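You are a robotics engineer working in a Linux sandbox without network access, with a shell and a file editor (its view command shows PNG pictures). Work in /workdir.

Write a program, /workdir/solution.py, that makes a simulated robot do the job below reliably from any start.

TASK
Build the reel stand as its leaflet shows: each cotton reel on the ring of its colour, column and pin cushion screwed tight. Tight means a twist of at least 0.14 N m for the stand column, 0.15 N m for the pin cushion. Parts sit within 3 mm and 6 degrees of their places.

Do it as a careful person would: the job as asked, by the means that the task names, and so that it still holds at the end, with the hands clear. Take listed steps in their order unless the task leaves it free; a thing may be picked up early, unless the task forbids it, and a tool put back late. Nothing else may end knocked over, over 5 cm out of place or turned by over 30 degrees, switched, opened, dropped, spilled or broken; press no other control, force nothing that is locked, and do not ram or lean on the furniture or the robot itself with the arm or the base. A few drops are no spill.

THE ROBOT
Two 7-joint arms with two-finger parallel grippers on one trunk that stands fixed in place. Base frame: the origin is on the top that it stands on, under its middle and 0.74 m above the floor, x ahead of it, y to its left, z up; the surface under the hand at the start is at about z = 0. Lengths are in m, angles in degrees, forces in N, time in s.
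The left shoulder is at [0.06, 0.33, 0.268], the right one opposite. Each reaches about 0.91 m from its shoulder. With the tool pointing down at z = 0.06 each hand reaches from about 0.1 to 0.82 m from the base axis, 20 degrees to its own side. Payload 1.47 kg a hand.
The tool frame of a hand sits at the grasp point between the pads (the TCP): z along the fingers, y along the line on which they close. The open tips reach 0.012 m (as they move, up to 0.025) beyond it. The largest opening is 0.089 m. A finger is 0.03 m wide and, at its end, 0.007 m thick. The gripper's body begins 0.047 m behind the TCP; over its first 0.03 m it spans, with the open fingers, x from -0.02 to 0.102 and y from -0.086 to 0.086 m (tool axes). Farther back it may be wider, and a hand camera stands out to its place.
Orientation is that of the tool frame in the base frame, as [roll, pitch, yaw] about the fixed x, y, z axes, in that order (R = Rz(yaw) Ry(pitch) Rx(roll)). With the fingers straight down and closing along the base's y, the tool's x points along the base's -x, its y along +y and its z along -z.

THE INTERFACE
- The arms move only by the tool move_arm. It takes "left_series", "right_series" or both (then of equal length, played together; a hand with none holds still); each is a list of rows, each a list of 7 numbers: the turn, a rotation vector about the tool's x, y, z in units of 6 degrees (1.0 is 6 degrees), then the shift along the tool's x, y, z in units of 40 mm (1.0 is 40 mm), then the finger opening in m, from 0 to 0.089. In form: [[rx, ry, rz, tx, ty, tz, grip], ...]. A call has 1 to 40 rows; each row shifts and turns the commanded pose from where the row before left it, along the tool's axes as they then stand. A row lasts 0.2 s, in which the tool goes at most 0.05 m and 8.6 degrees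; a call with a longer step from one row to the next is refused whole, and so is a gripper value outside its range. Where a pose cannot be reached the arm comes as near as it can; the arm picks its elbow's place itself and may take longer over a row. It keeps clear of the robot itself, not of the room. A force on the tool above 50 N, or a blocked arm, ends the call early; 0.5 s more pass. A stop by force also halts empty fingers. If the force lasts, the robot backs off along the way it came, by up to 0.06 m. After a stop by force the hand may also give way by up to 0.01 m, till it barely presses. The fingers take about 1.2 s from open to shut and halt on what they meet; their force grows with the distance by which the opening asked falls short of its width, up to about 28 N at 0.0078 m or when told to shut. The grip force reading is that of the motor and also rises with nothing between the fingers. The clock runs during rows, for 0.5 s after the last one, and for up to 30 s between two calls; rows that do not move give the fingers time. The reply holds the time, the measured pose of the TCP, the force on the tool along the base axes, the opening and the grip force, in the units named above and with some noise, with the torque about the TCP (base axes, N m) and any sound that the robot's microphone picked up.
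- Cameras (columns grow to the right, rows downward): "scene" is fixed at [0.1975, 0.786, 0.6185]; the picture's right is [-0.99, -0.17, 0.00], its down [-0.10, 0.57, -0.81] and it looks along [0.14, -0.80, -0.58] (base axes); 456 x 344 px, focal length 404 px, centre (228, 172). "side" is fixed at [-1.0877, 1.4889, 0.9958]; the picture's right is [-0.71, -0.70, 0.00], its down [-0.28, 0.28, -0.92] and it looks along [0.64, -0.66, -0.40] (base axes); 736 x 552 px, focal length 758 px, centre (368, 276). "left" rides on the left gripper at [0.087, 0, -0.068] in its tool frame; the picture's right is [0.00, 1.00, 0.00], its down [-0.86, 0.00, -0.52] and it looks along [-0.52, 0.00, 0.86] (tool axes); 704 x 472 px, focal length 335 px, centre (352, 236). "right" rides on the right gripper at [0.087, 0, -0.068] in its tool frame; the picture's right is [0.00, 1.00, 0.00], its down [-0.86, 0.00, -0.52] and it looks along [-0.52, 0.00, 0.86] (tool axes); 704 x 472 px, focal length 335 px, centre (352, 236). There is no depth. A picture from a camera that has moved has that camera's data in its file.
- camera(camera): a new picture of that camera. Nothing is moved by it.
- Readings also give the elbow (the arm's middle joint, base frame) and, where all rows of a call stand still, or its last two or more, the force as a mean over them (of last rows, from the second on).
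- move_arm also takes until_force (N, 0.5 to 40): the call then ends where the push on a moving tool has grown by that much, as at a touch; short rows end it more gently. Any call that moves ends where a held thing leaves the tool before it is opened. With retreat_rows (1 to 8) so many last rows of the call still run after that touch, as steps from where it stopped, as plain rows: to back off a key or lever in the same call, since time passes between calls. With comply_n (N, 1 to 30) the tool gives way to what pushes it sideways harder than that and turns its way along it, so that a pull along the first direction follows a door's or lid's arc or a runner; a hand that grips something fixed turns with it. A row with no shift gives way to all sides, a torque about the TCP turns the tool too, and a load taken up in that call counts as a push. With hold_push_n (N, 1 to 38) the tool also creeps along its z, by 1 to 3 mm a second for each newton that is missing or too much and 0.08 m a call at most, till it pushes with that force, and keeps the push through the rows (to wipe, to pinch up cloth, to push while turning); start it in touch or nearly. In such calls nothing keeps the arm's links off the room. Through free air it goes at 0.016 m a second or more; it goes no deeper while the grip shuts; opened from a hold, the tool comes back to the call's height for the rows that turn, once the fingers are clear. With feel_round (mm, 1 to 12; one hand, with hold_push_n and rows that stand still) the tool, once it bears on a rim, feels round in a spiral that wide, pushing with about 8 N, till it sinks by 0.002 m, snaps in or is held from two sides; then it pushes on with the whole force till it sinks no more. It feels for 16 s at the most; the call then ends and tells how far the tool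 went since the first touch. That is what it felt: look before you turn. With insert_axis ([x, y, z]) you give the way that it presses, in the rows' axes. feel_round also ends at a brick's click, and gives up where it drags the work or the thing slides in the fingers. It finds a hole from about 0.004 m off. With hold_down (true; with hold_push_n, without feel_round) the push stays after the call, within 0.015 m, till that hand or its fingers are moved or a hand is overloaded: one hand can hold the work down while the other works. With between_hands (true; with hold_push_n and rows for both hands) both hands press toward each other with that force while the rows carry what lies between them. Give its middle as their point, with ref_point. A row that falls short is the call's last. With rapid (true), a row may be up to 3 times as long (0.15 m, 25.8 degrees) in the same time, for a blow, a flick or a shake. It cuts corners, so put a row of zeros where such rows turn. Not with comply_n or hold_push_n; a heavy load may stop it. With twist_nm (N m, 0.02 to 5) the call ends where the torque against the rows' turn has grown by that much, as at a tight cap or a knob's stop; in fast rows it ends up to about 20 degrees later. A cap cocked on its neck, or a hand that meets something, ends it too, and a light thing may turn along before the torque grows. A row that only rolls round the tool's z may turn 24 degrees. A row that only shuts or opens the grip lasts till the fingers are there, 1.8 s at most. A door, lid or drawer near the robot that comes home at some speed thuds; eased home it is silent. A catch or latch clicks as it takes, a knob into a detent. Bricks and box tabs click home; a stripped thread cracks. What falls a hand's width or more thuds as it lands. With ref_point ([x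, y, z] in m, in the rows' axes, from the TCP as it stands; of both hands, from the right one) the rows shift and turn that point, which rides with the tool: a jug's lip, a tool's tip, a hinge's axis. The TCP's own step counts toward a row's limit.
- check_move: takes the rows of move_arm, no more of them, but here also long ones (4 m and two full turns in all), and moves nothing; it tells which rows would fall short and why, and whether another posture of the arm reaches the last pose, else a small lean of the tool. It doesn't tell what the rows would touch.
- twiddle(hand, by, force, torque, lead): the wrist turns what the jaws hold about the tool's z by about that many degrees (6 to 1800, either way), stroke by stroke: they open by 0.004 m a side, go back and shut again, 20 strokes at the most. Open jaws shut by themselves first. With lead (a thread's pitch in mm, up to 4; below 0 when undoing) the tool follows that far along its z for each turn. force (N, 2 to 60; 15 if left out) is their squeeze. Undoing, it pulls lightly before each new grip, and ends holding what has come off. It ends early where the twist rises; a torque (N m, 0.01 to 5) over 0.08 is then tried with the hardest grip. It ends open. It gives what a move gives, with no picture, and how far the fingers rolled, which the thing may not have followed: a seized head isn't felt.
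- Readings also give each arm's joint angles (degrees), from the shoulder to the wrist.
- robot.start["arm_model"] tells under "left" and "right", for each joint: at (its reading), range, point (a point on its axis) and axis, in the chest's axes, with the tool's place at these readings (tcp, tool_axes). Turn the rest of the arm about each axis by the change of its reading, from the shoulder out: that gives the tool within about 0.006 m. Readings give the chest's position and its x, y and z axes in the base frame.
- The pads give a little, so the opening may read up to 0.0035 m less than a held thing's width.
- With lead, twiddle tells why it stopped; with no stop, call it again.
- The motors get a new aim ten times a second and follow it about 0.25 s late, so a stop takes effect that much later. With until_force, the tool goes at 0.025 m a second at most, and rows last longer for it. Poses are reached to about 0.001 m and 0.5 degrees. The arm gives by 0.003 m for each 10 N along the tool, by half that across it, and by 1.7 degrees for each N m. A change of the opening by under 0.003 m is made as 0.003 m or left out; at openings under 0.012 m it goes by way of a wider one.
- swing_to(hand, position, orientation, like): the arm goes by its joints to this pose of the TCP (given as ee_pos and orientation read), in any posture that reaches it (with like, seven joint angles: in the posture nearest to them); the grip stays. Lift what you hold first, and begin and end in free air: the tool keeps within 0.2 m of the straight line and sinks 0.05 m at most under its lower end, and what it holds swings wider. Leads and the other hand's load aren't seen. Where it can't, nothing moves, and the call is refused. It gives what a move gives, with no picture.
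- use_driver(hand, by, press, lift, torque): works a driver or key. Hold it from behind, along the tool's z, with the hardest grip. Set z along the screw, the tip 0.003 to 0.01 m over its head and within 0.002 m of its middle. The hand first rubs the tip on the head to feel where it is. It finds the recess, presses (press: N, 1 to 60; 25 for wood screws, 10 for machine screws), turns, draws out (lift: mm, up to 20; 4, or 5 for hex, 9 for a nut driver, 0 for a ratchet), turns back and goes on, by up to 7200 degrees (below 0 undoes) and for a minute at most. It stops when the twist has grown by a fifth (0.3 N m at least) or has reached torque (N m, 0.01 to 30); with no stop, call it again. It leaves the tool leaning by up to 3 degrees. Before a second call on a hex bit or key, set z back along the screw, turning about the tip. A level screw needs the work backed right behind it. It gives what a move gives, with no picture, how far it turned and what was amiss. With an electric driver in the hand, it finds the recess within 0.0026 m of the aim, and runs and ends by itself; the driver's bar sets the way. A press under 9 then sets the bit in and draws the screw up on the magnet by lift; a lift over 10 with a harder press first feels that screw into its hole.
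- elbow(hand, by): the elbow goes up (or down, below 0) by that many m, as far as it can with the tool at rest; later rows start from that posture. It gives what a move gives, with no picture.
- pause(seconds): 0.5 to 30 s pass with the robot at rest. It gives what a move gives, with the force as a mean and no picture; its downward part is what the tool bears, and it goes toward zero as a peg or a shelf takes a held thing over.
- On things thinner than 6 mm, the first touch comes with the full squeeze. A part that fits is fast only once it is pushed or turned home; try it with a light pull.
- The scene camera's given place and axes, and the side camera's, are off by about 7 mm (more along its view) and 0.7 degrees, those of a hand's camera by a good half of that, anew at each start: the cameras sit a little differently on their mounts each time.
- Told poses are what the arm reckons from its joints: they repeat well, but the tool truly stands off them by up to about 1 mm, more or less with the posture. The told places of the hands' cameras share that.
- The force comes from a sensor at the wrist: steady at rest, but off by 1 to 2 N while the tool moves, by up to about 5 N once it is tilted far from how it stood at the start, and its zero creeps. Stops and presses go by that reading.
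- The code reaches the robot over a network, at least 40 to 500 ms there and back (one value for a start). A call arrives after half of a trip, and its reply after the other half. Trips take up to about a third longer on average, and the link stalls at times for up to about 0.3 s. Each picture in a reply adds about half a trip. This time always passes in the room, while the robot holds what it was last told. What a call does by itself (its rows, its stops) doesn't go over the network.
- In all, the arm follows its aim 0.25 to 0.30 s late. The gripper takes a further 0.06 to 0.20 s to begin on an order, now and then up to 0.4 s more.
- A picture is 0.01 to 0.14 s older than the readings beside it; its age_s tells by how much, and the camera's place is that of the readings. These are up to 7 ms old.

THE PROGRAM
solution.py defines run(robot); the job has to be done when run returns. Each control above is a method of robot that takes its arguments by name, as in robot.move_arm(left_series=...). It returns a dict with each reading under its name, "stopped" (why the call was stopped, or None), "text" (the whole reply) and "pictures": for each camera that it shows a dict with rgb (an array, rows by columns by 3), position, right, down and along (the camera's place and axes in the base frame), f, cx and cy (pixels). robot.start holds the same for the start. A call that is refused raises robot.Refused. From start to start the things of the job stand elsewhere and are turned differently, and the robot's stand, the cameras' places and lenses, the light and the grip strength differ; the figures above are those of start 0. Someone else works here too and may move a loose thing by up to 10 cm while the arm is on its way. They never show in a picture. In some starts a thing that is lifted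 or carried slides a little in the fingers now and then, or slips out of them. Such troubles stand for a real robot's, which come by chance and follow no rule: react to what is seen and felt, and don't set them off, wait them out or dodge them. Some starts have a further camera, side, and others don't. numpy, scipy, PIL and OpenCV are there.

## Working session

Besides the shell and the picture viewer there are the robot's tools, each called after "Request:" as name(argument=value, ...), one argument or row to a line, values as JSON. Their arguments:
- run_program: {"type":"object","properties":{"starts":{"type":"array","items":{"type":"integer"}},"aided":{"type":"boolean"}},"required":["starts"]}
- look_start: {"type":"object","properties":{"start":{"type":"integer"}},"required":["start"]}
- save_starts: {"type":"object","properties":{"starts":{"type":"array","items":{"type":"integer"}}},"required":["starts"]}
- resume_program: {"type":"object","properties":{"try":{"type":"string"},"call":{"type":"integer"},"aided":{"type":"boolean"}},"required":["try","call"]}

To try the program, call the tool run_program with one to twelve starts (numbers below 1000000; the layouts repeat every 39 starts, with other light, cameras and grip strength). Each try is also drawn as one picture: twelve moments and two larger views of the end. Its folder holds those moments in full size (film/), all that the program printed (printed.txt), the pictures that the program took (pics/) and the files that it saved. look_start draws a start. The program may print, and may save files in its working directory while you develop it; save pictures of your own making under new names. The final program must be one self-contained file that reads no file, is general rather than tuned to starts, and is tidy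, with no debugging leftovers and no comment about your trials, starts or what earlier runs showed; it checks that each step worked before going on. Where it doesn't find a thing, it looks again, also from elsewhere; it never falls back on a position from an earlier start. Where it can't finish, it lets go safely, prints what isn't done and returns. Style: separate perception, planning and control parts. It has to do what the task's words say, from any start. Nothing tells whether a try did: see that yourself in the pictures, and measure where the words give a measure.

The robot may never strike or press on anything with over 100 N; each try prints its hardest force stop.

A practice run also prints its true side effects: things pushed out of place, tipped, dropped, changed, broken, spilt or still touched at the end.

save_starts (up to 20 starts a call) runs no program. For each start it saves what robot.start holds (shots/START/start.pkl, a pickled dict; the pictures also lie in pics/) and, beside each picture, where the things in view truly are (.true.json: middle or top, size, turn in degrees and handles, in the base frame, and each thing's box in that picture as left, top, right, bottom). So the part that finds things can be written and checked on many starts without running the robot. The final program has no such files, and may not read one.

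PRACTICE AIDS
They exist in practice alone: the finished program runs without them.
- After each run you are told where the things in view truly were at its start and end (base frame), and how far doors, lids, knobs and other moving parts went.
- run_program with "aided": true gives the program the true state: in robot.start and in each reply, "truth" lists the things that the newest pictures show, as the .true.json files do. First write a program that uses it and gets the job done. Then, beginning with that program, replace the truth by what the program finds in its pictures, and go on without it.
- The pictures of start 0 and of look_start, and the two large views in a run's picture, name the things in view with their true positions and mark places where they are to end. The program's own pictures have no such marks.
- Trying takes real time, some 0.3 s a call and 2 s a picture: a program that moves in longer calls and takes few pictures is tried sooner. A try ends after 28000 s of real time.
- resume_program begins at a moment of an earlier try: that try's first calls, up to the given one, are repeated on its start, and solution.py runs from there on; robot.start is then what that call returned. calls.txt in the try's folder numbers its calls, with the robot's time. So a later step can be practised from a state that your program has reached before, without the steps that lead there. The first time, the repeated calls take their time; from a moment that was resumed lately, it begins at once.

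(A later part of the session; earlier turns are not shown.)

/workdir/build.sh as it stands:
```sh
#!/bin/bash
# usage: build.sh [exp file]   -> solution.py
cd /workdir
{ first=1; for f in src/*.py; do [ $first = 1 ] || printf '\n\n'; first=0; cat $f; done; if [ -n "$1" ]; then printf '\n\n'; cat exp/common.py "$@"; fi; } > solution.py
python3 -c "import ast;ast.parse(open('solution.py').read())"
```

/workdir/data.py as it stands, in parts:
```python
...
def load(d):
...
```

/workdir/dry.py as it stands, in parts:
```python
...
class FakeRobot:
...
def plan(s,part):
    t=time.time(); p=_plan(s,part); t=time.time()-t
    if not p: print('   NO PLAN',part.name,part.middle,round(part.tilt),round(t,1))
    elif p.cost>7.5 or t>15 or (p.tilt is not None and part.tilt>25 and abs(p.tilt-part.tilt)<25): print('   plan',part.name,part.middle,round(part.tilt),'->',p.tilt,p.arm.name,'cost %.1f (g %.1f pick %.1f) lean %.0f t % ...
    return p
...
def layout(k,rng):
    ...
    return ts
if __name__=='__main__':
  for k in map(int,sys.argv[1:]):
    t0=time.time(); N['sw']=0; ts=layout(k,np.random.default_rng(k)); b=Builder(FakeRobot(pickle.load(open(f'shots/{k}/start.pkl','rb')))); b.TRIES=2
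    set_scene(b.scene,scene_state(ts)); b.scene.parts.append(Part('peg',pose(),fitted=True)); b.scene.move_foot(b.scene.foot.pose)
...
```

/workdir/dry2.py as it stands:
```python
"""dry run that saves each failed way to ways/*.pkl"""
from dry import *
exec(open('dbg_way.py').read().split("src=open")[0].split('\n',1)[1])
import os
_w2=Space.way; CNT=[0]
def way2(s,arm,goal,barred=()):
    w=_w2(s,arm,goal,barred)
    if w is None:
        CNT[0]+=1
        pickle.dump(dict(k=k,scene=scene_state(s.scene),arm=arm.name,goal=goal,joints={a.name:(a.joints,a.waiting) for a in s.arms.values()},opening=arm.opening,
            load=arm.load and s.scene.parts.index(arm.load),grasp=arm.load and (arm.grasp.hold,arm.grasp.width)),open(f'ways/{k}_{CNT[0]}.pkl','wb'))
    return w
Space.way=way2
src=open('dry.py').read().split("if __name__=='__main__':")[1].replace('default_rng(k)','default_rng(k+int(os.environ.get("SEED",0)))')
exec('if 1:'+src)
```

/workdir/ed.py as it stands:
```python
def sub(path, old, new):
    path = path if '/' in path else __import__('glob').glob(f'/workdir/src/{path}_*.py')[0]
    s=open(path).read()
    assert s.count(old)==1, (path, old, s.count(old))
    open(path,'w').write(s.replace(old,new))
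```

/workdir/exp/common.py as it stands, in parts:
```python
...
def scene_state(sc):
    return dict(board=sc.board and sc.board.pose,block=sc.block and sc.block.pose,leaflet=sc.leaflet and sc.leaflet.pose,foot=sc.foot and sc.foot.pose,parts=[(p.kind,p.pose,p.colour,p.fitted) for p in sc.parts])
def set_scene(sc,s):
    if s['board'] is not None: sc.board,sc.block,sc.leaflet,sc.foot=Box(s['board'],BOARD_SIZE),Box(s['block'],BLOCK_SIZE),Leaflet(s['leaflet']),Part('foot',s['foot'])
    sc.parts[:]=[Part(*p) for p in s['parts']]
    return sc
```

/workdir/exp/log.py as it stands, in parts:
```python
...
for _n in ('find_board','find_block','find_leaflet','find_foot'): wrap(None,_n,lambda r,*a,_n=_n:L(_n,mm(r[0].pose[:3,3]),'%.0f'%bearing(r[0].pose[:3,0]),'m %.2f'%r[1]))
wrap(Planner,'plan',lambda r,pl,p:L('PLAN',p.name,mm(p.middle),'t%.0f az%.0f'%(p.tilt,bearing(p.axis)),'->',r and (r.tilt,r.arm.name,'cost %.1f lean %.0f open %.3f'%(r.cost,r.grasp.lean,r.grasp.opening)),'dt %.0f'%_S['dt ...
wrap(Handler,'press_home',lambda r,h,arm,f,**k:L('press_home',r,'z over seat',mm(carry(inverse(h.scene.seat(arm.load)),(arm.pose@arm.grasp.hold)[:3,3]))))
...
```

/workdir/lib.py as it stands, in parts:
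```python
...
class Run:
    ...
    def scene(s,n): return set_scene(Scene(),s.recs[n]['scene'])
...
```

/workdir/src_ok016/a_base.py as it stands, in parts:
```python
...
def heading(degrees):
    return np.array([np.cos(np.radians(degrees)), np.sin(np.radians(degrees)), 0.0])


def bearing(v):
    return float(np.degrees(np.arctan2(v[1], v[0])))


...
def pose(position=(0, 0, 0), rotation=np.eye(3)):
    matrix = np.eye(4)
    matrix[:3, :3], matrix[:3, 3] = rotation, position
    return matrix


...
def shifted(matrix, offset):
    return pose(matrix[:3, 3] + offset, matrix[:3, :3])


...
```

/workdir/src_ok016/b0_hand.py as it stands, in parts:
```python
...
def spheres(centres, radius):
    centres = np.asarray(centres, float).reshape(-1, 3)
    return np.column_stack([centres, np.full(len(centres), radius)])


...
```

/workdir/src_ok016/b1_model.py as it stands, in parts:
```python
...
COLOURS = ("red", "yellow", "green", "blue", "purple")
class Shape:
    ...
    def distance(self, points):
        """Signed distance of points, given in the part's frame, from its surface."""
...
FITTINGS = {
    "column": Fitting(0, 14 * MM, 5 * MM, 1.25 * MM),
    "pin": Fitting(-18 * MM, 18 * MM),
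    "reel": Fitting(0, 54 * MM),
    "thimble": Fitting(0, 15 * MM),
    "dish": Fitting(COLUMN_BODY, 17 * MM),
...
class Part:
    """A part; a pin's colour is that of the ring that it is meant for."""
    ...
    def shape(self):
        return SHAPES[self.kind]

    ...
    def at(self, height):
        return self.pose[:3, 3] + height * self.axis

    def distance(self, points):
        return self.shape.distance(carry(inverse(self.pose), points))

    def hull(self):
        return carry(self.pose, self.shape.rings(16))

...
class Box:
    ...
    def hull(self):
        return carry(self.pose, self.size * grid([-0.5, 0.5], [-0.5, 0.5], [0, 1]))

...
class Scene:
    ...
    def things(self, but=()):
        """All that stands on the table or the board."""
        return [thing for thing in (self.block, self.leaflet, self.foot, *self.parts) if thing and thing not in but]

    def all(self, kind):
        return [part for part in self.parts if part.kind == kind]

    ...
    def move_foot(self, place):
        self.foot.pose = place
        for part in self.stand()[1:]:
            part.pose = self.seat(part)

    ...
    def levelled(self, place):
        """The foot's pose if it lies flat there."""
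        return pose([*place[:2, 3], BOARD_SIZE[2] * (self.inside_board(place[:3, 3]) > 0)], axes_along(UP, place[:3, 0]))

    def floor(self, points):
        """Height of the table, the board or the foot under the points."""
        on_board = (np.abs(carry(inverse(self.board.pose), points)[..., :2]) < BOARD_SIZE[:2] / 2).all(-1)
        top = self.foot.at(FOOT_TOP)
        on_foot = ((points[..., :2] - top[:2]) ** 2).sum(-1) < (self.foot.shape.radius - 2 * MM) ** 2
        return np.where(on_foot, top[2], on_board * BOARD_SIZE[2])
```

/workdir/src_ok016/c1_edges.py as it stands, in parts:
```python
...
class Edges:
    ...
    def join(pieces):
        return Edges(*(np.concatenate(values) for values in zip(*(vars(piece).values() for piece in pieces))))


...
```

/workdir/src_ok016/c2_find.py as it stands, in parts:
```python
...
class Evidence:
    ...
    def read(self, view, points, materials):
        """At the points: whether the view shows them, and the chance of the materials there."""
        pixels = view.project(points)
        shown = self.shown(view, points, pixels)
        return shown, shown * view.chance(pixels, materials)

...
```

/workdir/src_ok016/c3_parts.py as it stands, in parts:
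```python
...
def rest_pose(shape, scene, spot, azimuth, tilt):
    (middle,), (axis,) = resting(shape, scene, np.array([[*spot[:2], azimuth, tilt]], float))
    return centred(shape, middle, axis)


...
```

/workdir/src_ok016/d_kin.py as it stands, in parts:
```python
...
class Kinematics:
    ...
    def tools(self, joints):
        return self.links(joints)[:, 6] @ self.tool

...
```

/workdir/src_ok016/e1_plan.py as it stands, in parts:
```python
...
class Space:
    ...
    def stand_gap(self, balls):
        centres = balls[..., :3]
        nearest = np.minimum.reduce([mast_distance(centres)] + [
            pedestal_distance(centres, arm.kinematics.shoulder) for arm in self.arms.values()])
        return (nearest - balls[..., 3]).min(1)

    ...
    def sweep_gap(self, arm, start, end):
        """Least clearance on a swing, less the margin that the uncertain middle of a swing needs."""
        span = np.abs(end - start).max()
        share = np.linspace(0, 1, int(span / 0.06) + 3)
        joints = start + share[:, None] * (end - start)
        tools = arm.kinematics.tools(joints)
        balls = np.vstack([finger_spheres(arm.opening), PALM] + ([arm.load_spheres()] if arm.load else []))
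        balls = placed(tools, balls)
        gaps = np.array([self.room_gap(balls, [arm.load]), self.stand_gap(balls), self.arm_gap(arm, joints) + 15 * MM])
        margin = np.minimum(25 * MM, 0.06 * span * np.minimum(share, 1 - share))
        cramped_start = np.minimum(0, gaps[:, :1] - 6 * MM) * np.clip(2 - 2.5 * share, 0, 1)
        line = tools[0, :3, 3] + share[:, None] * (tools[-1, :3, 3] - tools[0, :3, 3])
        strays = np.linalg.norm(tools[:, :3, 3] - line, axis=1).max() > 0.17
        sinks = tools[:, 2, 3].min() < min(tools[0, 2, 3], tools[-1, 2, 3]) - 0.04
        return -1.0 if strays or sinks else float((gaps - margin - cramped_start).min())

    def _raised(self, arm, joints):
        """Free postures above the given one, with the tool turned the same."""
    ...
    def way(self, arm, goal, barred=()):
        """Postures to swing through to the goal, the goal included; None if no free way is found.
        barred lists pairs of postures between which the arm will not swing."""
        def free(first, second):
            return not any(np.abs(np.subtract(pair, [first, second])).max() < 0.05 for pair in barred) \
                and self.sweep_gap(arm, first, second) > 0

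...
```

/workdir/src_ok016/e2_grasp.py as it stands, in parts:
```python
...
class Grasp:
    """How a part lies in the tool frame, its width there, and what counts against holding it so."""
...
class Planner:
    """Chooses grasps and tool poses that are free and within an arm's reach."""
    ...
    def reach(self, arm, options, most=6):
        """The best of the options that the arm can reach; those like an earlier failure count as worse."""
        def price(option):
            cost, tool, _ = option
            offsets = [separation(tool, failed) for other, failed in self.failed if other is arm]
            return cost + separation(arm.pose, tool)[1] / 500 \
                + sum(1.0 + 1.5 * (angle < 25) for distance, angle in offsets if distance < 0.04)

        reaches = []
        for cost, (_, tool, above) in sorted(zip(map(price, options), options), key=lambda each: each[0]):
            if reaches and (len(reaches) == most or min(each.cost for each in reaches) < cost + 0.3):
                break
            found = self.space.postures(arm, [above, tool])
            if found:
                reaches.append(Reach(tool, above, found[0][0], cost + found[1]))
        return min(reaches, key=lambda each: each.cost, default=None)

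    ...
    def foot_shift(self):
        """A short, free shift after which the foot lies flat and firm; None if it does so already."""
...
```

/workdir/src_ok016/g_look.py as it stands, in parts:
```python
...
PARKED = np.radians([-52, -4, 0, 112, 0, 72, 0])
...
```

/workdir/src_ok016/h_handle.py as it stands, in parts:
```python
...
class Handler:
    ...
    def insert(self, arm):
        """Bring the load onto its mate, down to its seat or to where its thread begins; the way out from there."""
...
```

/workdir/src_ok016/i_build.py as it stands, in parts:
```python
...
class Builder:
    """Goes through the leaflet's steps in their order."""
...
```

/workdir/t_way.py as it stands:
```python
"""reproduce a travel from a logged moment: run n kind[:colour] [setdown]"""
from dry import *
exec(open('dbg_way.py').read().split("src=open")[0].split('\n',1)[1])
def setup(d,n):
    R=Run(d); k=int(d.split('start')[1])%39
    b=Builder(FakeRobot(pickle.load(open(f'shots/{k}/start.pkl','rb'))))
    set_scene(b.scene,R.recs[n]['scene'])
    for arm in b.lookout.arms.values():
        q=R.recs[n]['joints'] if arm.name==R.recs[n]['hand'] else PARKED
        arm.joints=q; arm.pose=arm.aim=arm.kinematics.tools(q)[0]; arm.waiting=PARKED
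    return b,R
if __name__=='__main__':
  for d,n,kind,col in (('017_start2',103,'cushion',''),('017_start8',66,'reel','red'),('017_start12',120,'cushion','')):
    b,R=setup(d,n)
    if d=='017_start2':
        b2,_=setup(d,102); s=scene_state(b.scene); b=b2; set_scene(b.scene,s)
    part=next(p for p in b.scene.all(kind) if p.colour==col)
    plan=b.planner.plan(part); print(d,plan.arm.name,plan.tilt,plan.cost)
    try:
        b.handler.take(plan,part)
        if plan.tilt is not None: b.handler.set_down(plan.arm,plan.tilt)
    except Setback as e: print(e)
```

```bash
cd /workdir; sed -n '/layout 26/,$p' dryA.txt | cut -c1-170; sed -n '/layout 31/,$p' dryB.txt | cut -c1-170; ls ways
```

```text
layout 26 shift [ 0.018 -0.002  0.   ]
   plan cushion [ 0.202 -0.309  0.038] 0 -> 0 left cost 3.5 (g 0.8 pick 2.1) lean 30 t 16.6
   missing [] swings 92 t 34
layout 28 shift [0.046 0.006 0.   ]
   plan red reel [ 0.213 -0.384  0.031] 0 -> 0 left cost 3.8 (g 0.8 pick 2.3) lean 30 t 20.6
   missing [] swings 88 t 48
layout 30 shift None
NOWAY right None from [ 0.3421 -0.6903  0.285 ] [-52.  -4.   0. 112.   0.  72.   0.] to [ 0.213  -0.229   0.1187] [103. -32. -51. 156. 147. -50. 169.]
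    direct span 2.95 gaps [0.02, 0.061, 0.052] at [np.float64(0.63), np.float64(1.0), np.float64(1.0)] stray 0.371 sink 0.000
    up span 0.38 gaps [0.273, 0.348, 0.26] at [np.float64(0.0), np.float64(0.0), np.float64(0.5)] stray 0.005 sink 0.000
    down span 0.41 gaps [0.058, 0.056, 0.047] at [np.float64(1.0), np.float64(0.5), np.float64(0.5)] stray 0.007 sink 0.000
    across span 2.92 gaps [0.104, 0.061, 0.059] at [np.float64(0.72), np.float64(1.0), np.float64(1.0)] stray 0.441 sink 0.000
Setback with the green reel: there is no free way for the arm.
   plan green reel [ 0.213 -0.229  0.031] 0 -> 0 left cost 1.7 (g 0.2 pick 1.2) lean 8 t 15.0
   missing [] swings 100 t 76
layout 32 shift None
   missing [] swings 101 t 36
layout 34 shift None
   missing [] swings 100 t 45
layout 36 shift None
   plan thimble [ 0.492  -0.11    0.0095] 90 -> 90 right cost 13.0 (g 4.0 pick 8.2) lean 135 t 4.1
   plan dish [0.2    0.256  0.0183] 11 -> 0 right cost 4.6 (g 1.3 pick 3.0) lean 20 t 16.3
   missing [] swings 96 t 39
layout 38 shift None
   plan column [0.484  0.336  0.0198] 98 -> 90 left cost 3.1 (g 0.0 pick 2.0) lean 94 t 6.6
   plan dish [0.2    0.233  0.0184] 10 -> 0 right cost 4.1 (g 1.3 pick 2.6) lean 20 t 17.5
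   missing [] swings 107 t 64
layout 31 shift [0.036 0.    0.   ]
NOWAY left None from [0.2512 0.3843 0.0879] [  3. -31.   2. 170. -23.  58. 140.] to [0.241  0.402  0.0899] [-106.  -35.   64.  158. -136.  -49. -169.]
    direct span 5.39 gaps [0.012, 0.059, 0.053] at [np.float64(0.9), np.float64(0.98), np.float64(0.13)] stray 0.209 sink 0.000
    up span 0.46 gaps [0.043, 0.068, 0.079] at [np.float64(0.0), np.float64(0.44), np.float64(0.0)] stray 0.009 sink 0.000
    down span 0.41 gaps [0.047, 0.056, 0.055] at [np.float64(1.0), np.float64(0.5), np.float64(0.5)] stray 0.008 sink 0.000
    across span 5.15 gaps [0.115, 0.061, 0.059] at [np.float64(0.66), np.float64(1.0), np.float64(0.68)] stray 0.298 sink 0.001
Setback with the dish: there is no free way for the arm.
   plan dish [0.241 0.402 0.019] 0 -> None left cost 7.7 (g 0.0 pick 7.4) lean 0 t 31.1
NOWAY left None from [0.2512 0.3843 0.0879] [  3. -31.   2. 170. -23.  58. 140.] to [0.241  0.402  0.0899] [-106.  -35.   64.  158. -136.  -49. -169.]
    direct span 5.39 gaps [0.012, 0.059, 0.053] at [np.float64(0.9), np.float64(0.98), np.float64(0.13)] stray 0.209 sink 0.000
    up span 0.46 gaps [0.043, 0.068, 0.079] at [np.float64(0.0), np.float64(0.44), np.float64(0.0)] stray 0.009 sink 0.000
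    down span 0.41 gaps [0.047, 0.056, 0.055] at [np.float64(1.0), np.float64(0.5), np.float64(0.5)] stray 0.008 sink 0.000
    across span 5.15 gaps [0.115, 0.061, 0.059] at [np.float64(0.66), np.float64(1.0), np.float64(0.68)] stray 0.298 sink 0.001
Setback with the dish: there is no free way for the arm.
   missing ['the dish', 'the cushion'] swings 76 t 71
layout 33 shift [0.024 0.    0.   ]
   plan blue reel [ 0.171  -0.2     0.0148] 90 -> 90 right cost 4.4 (g 1.0 pick 3.3) lean 75 t 8.1
   missing [] swings 95 t 30
layout 35 shift None
   missing [] swings 81 t 25
layout 37 shift None
   plan blue reel [ 0.216 -0.374  0.022] 0 -> 0 left cost 3.8 (g 0.8 pick 2.3) lean 30 t 20.5
   plan thimble [ 0.132  -0.163   0.0095] 90 -> 90 left cost 3.6 (g 1.3 pick 2.2) lean 82 t 5.3
   plan cushion [ 0.042  -0.211   0.0224] 73 -> 0 right cost 9.5 (g 1.4 pick 7.0) lean 66 t 8.1
   missing [] swings 114 t 58
19_1.pkl
2_1.pkl
30_2.pkl
31_2.pkl
31_3.pkl
```

```bash
cd /workdir && export OMP_NUM_THREADS=1 OPENBLAS_NUM_THREADS=1 && cp -r src src_ok017 && cat ed.py && python3 - <<'E'
from ed import sub
sub('e1','''        line = tools[0, :3, 3] + share[:, None] * (tools[-1, :3, 3] - tools[0, :3, 3])
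        strays = np.linalg.norm(tools[:, :3, 3] - line, axis=1).max() > 0.17
        sinks = tools[:, 2, 3].min() < min(tools[0, 2, 3], tools[-1, 2, 3]) - 0.04
        return -1.0 if strays or sinks else float((gaps - margin - cramped_start).min())
''','''        return float((gaps - margin - cramped_start).min())

    def legs(self, arm, start, end):
        """The postures that cut a swing into legs on which the tool keeps near a straight line, as the robot demands."""
        points = arm.kinematics.tools(np.linspace(start, end, 33))[:, :3, 3]
        strays = np.linalg.norm(points - np.linspace(points[0], points[-1], 33), axis=1).max()
        if strays < 0.17 and points[:, 2].min() > min(points[0, 2], points[-1, 2]) - 0.04:
            return [end]
        return self.legs(arm, start, (start + end) / 2) + self.legs(arm, (start + end) / 2, end)
''')
s=open('src/e1_plan.py').read()
i=s.index('        def free(first, second):')
s=s[:i]+'''        def free_legs(first, second):
            legs = self.legs(arm, first, second)
            refused = any(np.abs(np.subtract(pair, [first, legs[0]])).max() < 0.05 for pair in barred)
            return legs if not refused and self.sweep_gap(arm, first, second) > 0 else []

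        start = arm.joints
        if len(free_legs(start, goal)) == 1:
            return [goal]
        nodes = [start, goal] + self._raised(arm, start) + self._raised(arm, goal)
        for share in (0.5, 0.33, 0.67):
            middle = start + share * (goal - start)
            for bend, elbow, wrist in ((-0.2, 2.0, 1.4), (-0.5, 2.1, 1.6)):
                nodes.append(np.array([middle[0], bend, middle[2] / 2, elbow, middle[4] / 2, wrist, middle[6]]))
        length, checked = np.abs(np.array(nodes)[:, None] - np.array(nodes)).max(-1) + 0.6, {}
        while True:
            distances, parents = dijkstra(length, indices=0, return_predecessors=True)
            if not np.isfinite(distances[1]):
                return None
            path = [1]
            while path[0] != 0:
                path.insert(0, parents[path[0]])
            swings = list(zip(path, path[1:]))
            first, second = next((swing for swing in swings if swing not in checked), (0, 0))
            if first == second:
                return [posture for swing in swings for posture in checked[swing]]
            legs = checked[first, second] = free_legs(nodes[first], nodes[second])
            length[first, second] += 5 * (len(legs) - 1) if legs else np.inf
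'''
open('src/e1_plan.py','w').write(s)
sub('e2','''            if reaches and (len(reaches) == most or min(each.cost for each in reaches) < cost + 0.3):
''','''            if reaches and min(each.cost for each in reaches) < cost + (0.3 if len(reaches) < most else 2.5):
''')
E
cat > t_way2.py <<'E'
from dry import *
for f in sorted(glob.glob('ways/*.pkl')):
    c=pickle.load(open(f,'rb')); b=Builder(FakeRobot(pickle.load(open(f"shots/{c['k']}/start.pkl",'rb')))); set_scene(b.scene,c['scene'])
    for a in b.lookout.arms.values(): a.joints,a.waiting=c['joints'][a.name]; a.pose=a.aim=a.kinematics.tools(a.joints)[0]
    arm=b.lookout.arms[c['arm']]; arm.opening=c['opening']
    if c['load'] is not None: arm.load=b.scene.parts[c['load']]; arm.grasp=Grasp(*c['grasp'])
    t=time.time(); w=b.lookout.space.way(arm,c['goal']); print(f,'%.1fs'%(time.time()-t))
    for q in w or []: print('   ',np.degrees(q).round(),arm.kinematics.tools(q)[0][:3,3], arm.kinematics.tools(q)[0][:3,2].round(1))
E
python3 t_way2.py
```

```text
def sub(path, old, new):
    path = path if '/' in path else __import__('glob').glob(f'/workdir/src/{path}_*.py')[0]
    s=open(path).read()
    assert s.count(old)==1, (path, old, s.count(old))
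    open(path,'w').write(s.replace(old,new))
ways/19_1.pkl 5.3s
    [-12.  -3.   3. 146. -15.  88. 168.] [ 0.215  -0.4204  0.1284] [-0.8 -0.1 -0.6]
    [  4. -23. -11. 160.  60.  38.  98.] [ 0.4192 -0.2782  0.1554] [ 0.4  0.6 -0.7]
    [ 20. -44. -25. 175. 136. -12.  27.] [ 0.3075 -0.3643  0.1001] [ 0.6  0.1 -0.8]
ways/2_1.pkl 3.9s
    [ 32. -32.   2. 158.  86.  12. 163.] [ 0.4224 -0.1184  0.2513] [ 0.5  0.6 -0.6]
    [ 84. -31. -44. 158. 152. -49. 169.] [ 0.216  -0.262   0.1182] [ 0.  0. -1.]
ways/30_2.pkl 4.9s
    [ 25. -18. -25. 134.  74.  11.  84.] [ 0.5985 -0.3583  0.3573] [ 0.8  0.3 -0.5]
    [103. -32. -51. 156. 147. -50. 169.] [ 0.213  -0.229   0.1187] [ 0.  0. -1.]
ways/31_2.pkl 6.2s
    [-51. -33.  33. 164. -80.   4. -14.] [0.4261 0.4527 0.1755] [ 0.5  0.5 -0.7]
    [-106.  -35.   64.  158. -136.  -49. -169.] [0.241  0.402  0.0899] [-0. -0. -1.]
ways/31_3.pkl 6.7s
    [-51. -33.  33. 164. -80.   4. -14.] [0.4261 0.4527 0.1755] [ 0.5  0.5 -0.7]
    [-106.  -35.   64.  158. -136.  -49. -169.] [0.241  0.402  0.0899] [-0. -0. -1.]
```

```bash
cd /workdir && export OMP_NUM_THREADS=1 OPENBLAS_NUM_THREADS=1 && mkdir -p cases && cat > stress.py <<'E'
"""displace one part at random and see whether it can be planned for"""
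from dry import *
Planner.plan=_plan
def prepare(k,rng,kind,colour):
    ts=layout(k,rng); b=Builder(FakeRobot(pickle.load(open(f'shots/{k}/start.pkl','rb'))))
    set_scene(b.scene,scene_state(ts)); sc=b.scene; sc.parts.append(Part('peg',pose(),fitted=True)); sc.move_foot(sc.foot.pose)
    for a in b.lookout.arms.values(): a.joints=a.waiting=PARKED; a.pose=a.aim=a.kinematics.tools(PARKED)[0]
    sh=b.planner.foot_shift()
    if sh is not None: sc.foot.pose=shifted(sc.foot.pose,sh)
    order=list(FITTINGS)
    for p in sc.parts:
        if p.kind in order and order.index(p.kind)<order.index(kind): p.fitted=True
    sc.move_foot(sc.levelled(sc.foot.pose))
    return b,next(p for p in sc.all(kind) if p.colour==colour)
def restore(c):
    b=Builder(FakeRobot(pickle.load(open(f"shots/{c['k']}/start.pkl",'rb')))); set_scene(b.scene,c['scene'])
    for a in b.lookout.arms.values(): a.joints=a.waiting=PARKED; a.pose=a.aim=a.kinematics.tools(PARKED)[0]
    return b,b.scene.parts[c['index']]
def near(b,p):
    sc=b.scene; H=p.hull()
    d=[(float(o.distance(H).min()),getattr(o,'kind',type(o).__name__)) for o in sc.things([p])]+[(float(b.lookout.space.stand_gap(spheres(H,0)[None])[0]),'robot')]
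    return ' '.join('%s %.0f'%(n,x*1000) for x,n in sorted(d)[:3])
if __name__=='__main__':
  for seed in range(int(sys.argv[1]),int(sys.argv[2])):
    rng=np.random.default_rng(seed); k=int(rng.integers(39)); kind=rng.choice(['column','column','reel','reel','reel','thimble','dish','cushion','pin'])
    b,p=prepare(k,rng,kind,rng.choice(COLOURS) if kind in('reel','pin') else ''); sc=b.scene; m=p.middle
    tilt=p.tilt if rng.random()<0.7 else {'reel':90,'thimble':90,'cushion':70}.get(kind,p.tilt)
    if kind=='pin': tilt=90; m=(m+sc.foot.middle)/2
    if kind=='dish': tilt=0
    for _ in range(200):
        p.pose=rest_pose(p.shape,sc,m+0.1*np.sqrt(rng.random())*heading(rng.random()*360),rng.random()*360,tilt); H=np.vstack([p.hull(),np.linspace(p.at(0),p.at(p.shape.height),9)])
        if min(o.distance(H).min() for o in sc.things([p]))>(0.0 if kind=='pin' else 0.008) and b.lookout.space.stand_gap(spheres(H,0)[None])[0]>0.02 and (kind=='pin' or p.middle[2]<0.045) and np.ptp(sc.floor(H))<0.012: break
    t=time.time(); pl=b.planner.plan(p)
    print(seed,'L%d'%k,kind,(p.middle*1000).round(),'t%.0f az%.0f'%(p.tilt,bearing(p.axis)),near(b,p),'->',pl and '%s %s cost %.1f'%(pl.tilt,pl.arm.name,pl.cost),'%.0fs'%(time.time()-t),flush=True)
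    if not pl or pl.cost>10: pickle.dump(dict(k=k,scene=scene_state(sc),index=sc.parts.index(p)),open(f'cases/{seed}.pkl','wb'))
E
(python3 stress.py 0 150 > stA.txt 2>&1 &); (python3 stress.py 150 300 > stB.txt 2>&1 &); sleep 570; wc -l stA.txt stB.txt; grep -h "> None [0-9]" stA.txt stB.txt
```

```text
  5 stA.txt
  5 stB.txt
 10 total
```

```bash
cd /workdir; cat stA.txt stB.txt; ps aux | grep stress | head
```

```text
Traceback (most recent call last):
  File "/workdir/stress.py", line 3, in <module>
    Planner.plan=_plan
                 ^^^^^
NameError: name '_plan' is not defined. Did you mean: 'plan'?
Traceback (most recent call last):
  File "/workdir/stress.py", line 3, in <module>
    Planner.plan=_plan
                 ^^^^^
NameError: name '_plan' is not defined. Did you mean: 'plan'?
agent     6567  0.0  0.0   4320  2636 ?        S    18:48   0:00 grep stress
```

```bash
cd /workdir && export OMP_NUM_THREADS=1 OPENBLAS_NUM_THREADS=1 && sed -i 's/^Planner.plan=_plan/import dry; Planner.plan=dry._plan/' stress.py && (python3 stress.py 0 150 > stA.txt 2>&1 &); (python3 stress.py 150 300 > stB.txt 2>&1 &); sleep 25; cat stA.txt stB.txt
```

```text
0 L33 thimble [ 492. -246.   11.] t0 az0 Leaflet 60 cushion 211 foot 291 -> None right cost 4.2 2s
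1 L18 reel [ 437. -297.   15.] t90 az-102 reel 44 reel 96 Leaflet 98 -> 0 right cost 3.2 3s
2 L32 reel [ 498. -281.   22.] t0 az0 reel 25 Leaflet 45 thimble 177 -> None right cost 0.6 0s
3 L31 column [295. 506.  22.] t84 az-46 dish 53 Box 81 pin 101 -> 0 left cost 1.4 0s
4 L28 pin [279.  99.  13.] t90 az-88 dish 58 Box 97 pin 109 -> 90 right cost 4.1 3s
5 L26 cushion [ 199. -358.   28.] t0 az-180 robot 57 foot 196 reel 211 -> 0 right cost 4.1 12s
150 L20 column [244. 274.  25.] t92 az39 dish 22 Box 65 pin 80 -> 0 left cost 3.1 1s
151 L28 reel [ 470. -115.   24.] t90 az175 Leaflet 12 Box 99 foot 132 -> 0 left cost 4.5 3s
152 L26 column [171. 156.  16.] t91 az61 dish 92 foot 99 robot 113 -> 0 left cost 5.2 2s
153 L27 pin [324.  -8.  13.] t90 az-11 Box 42 dish 50 pin 55 -> 90 left cost 4.1 3s
154 L11 thimble [ 305. -369.    9.] t90 az89 robot 174 cushion 181 Leaflet 256 -> 0 right cost 6.6 3s
155 L4 reel [ 527. -491.   22.] t0 az0 cushion 75 Leaflet 150 reel 169 -> None right cost 0.6 0s
156 L38 column [468. 356.  20.] t98 az-160 Box 27 pin 40 pin 80 -> 0 left cost 6.0 1s
157 L1 reel [ 320. -536.   15.] t90 az-99 reel 56 thimble 130 reel 194 -> 0 right cost 3.0 1s
158 L16 pin [317.  -2.  13.] t90 az57 foot 12 Box 18 pin 70 -> 90 left cost 4.6 3s
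159 L34 cushion [ 242. -300.   22.] t70 az110 robot 93 Leaflet 207 foot 229 -> 0 right cost 2.7 1s
```

```bash
cd /workdir && sleep 540; wc -l stA.txt stB.txt; grep -h "> None [0-9]" stA.txt stB.txt
```

```text
  150 stA.txt
  149 stB.txt
  299 total
34 L2 column [99.  2. 20.] t98 az132 robot 27 thimble 65 foot 74 -> None 14s
147 L2 pin [315. 143.  13.] t90 az55 foot 6 Box 7 pin 23 -> None 6s
175 L29 thimble [ 367. -332.   18.] t90 az-1 cushion 13 Leaflet 123 foot 201 -> None 5s
179 L38 pin [347.  99.  13.] t90 az-42 foot 2 Box 39 column 62 -> None 5s
191 L4 pin [462. -13.  13.] t90 az157 reel 13 Leaflet 21 foot 27 -> None 5s
208 L34 pin [320. 193.  13.] t90 az-97 Box 7 pin 23 pin 30 -> None 5s
220 L30 pin [248.   5.  13.] t90 az35 foot 6 dish 12 peg 43 -> None 5s
248 L20 thimble [80.  5. 11.] t0 az-0 robot 31 foot 107 peg 130 -> None 10s
274 L20 pin [238.  80.  13.] t90 az-110 foot 4 dish 38 thimble 52 -> None 5s
```

```bash
cd /workdir && ./build.sh exp/log.py
```

```text
(no output)
```

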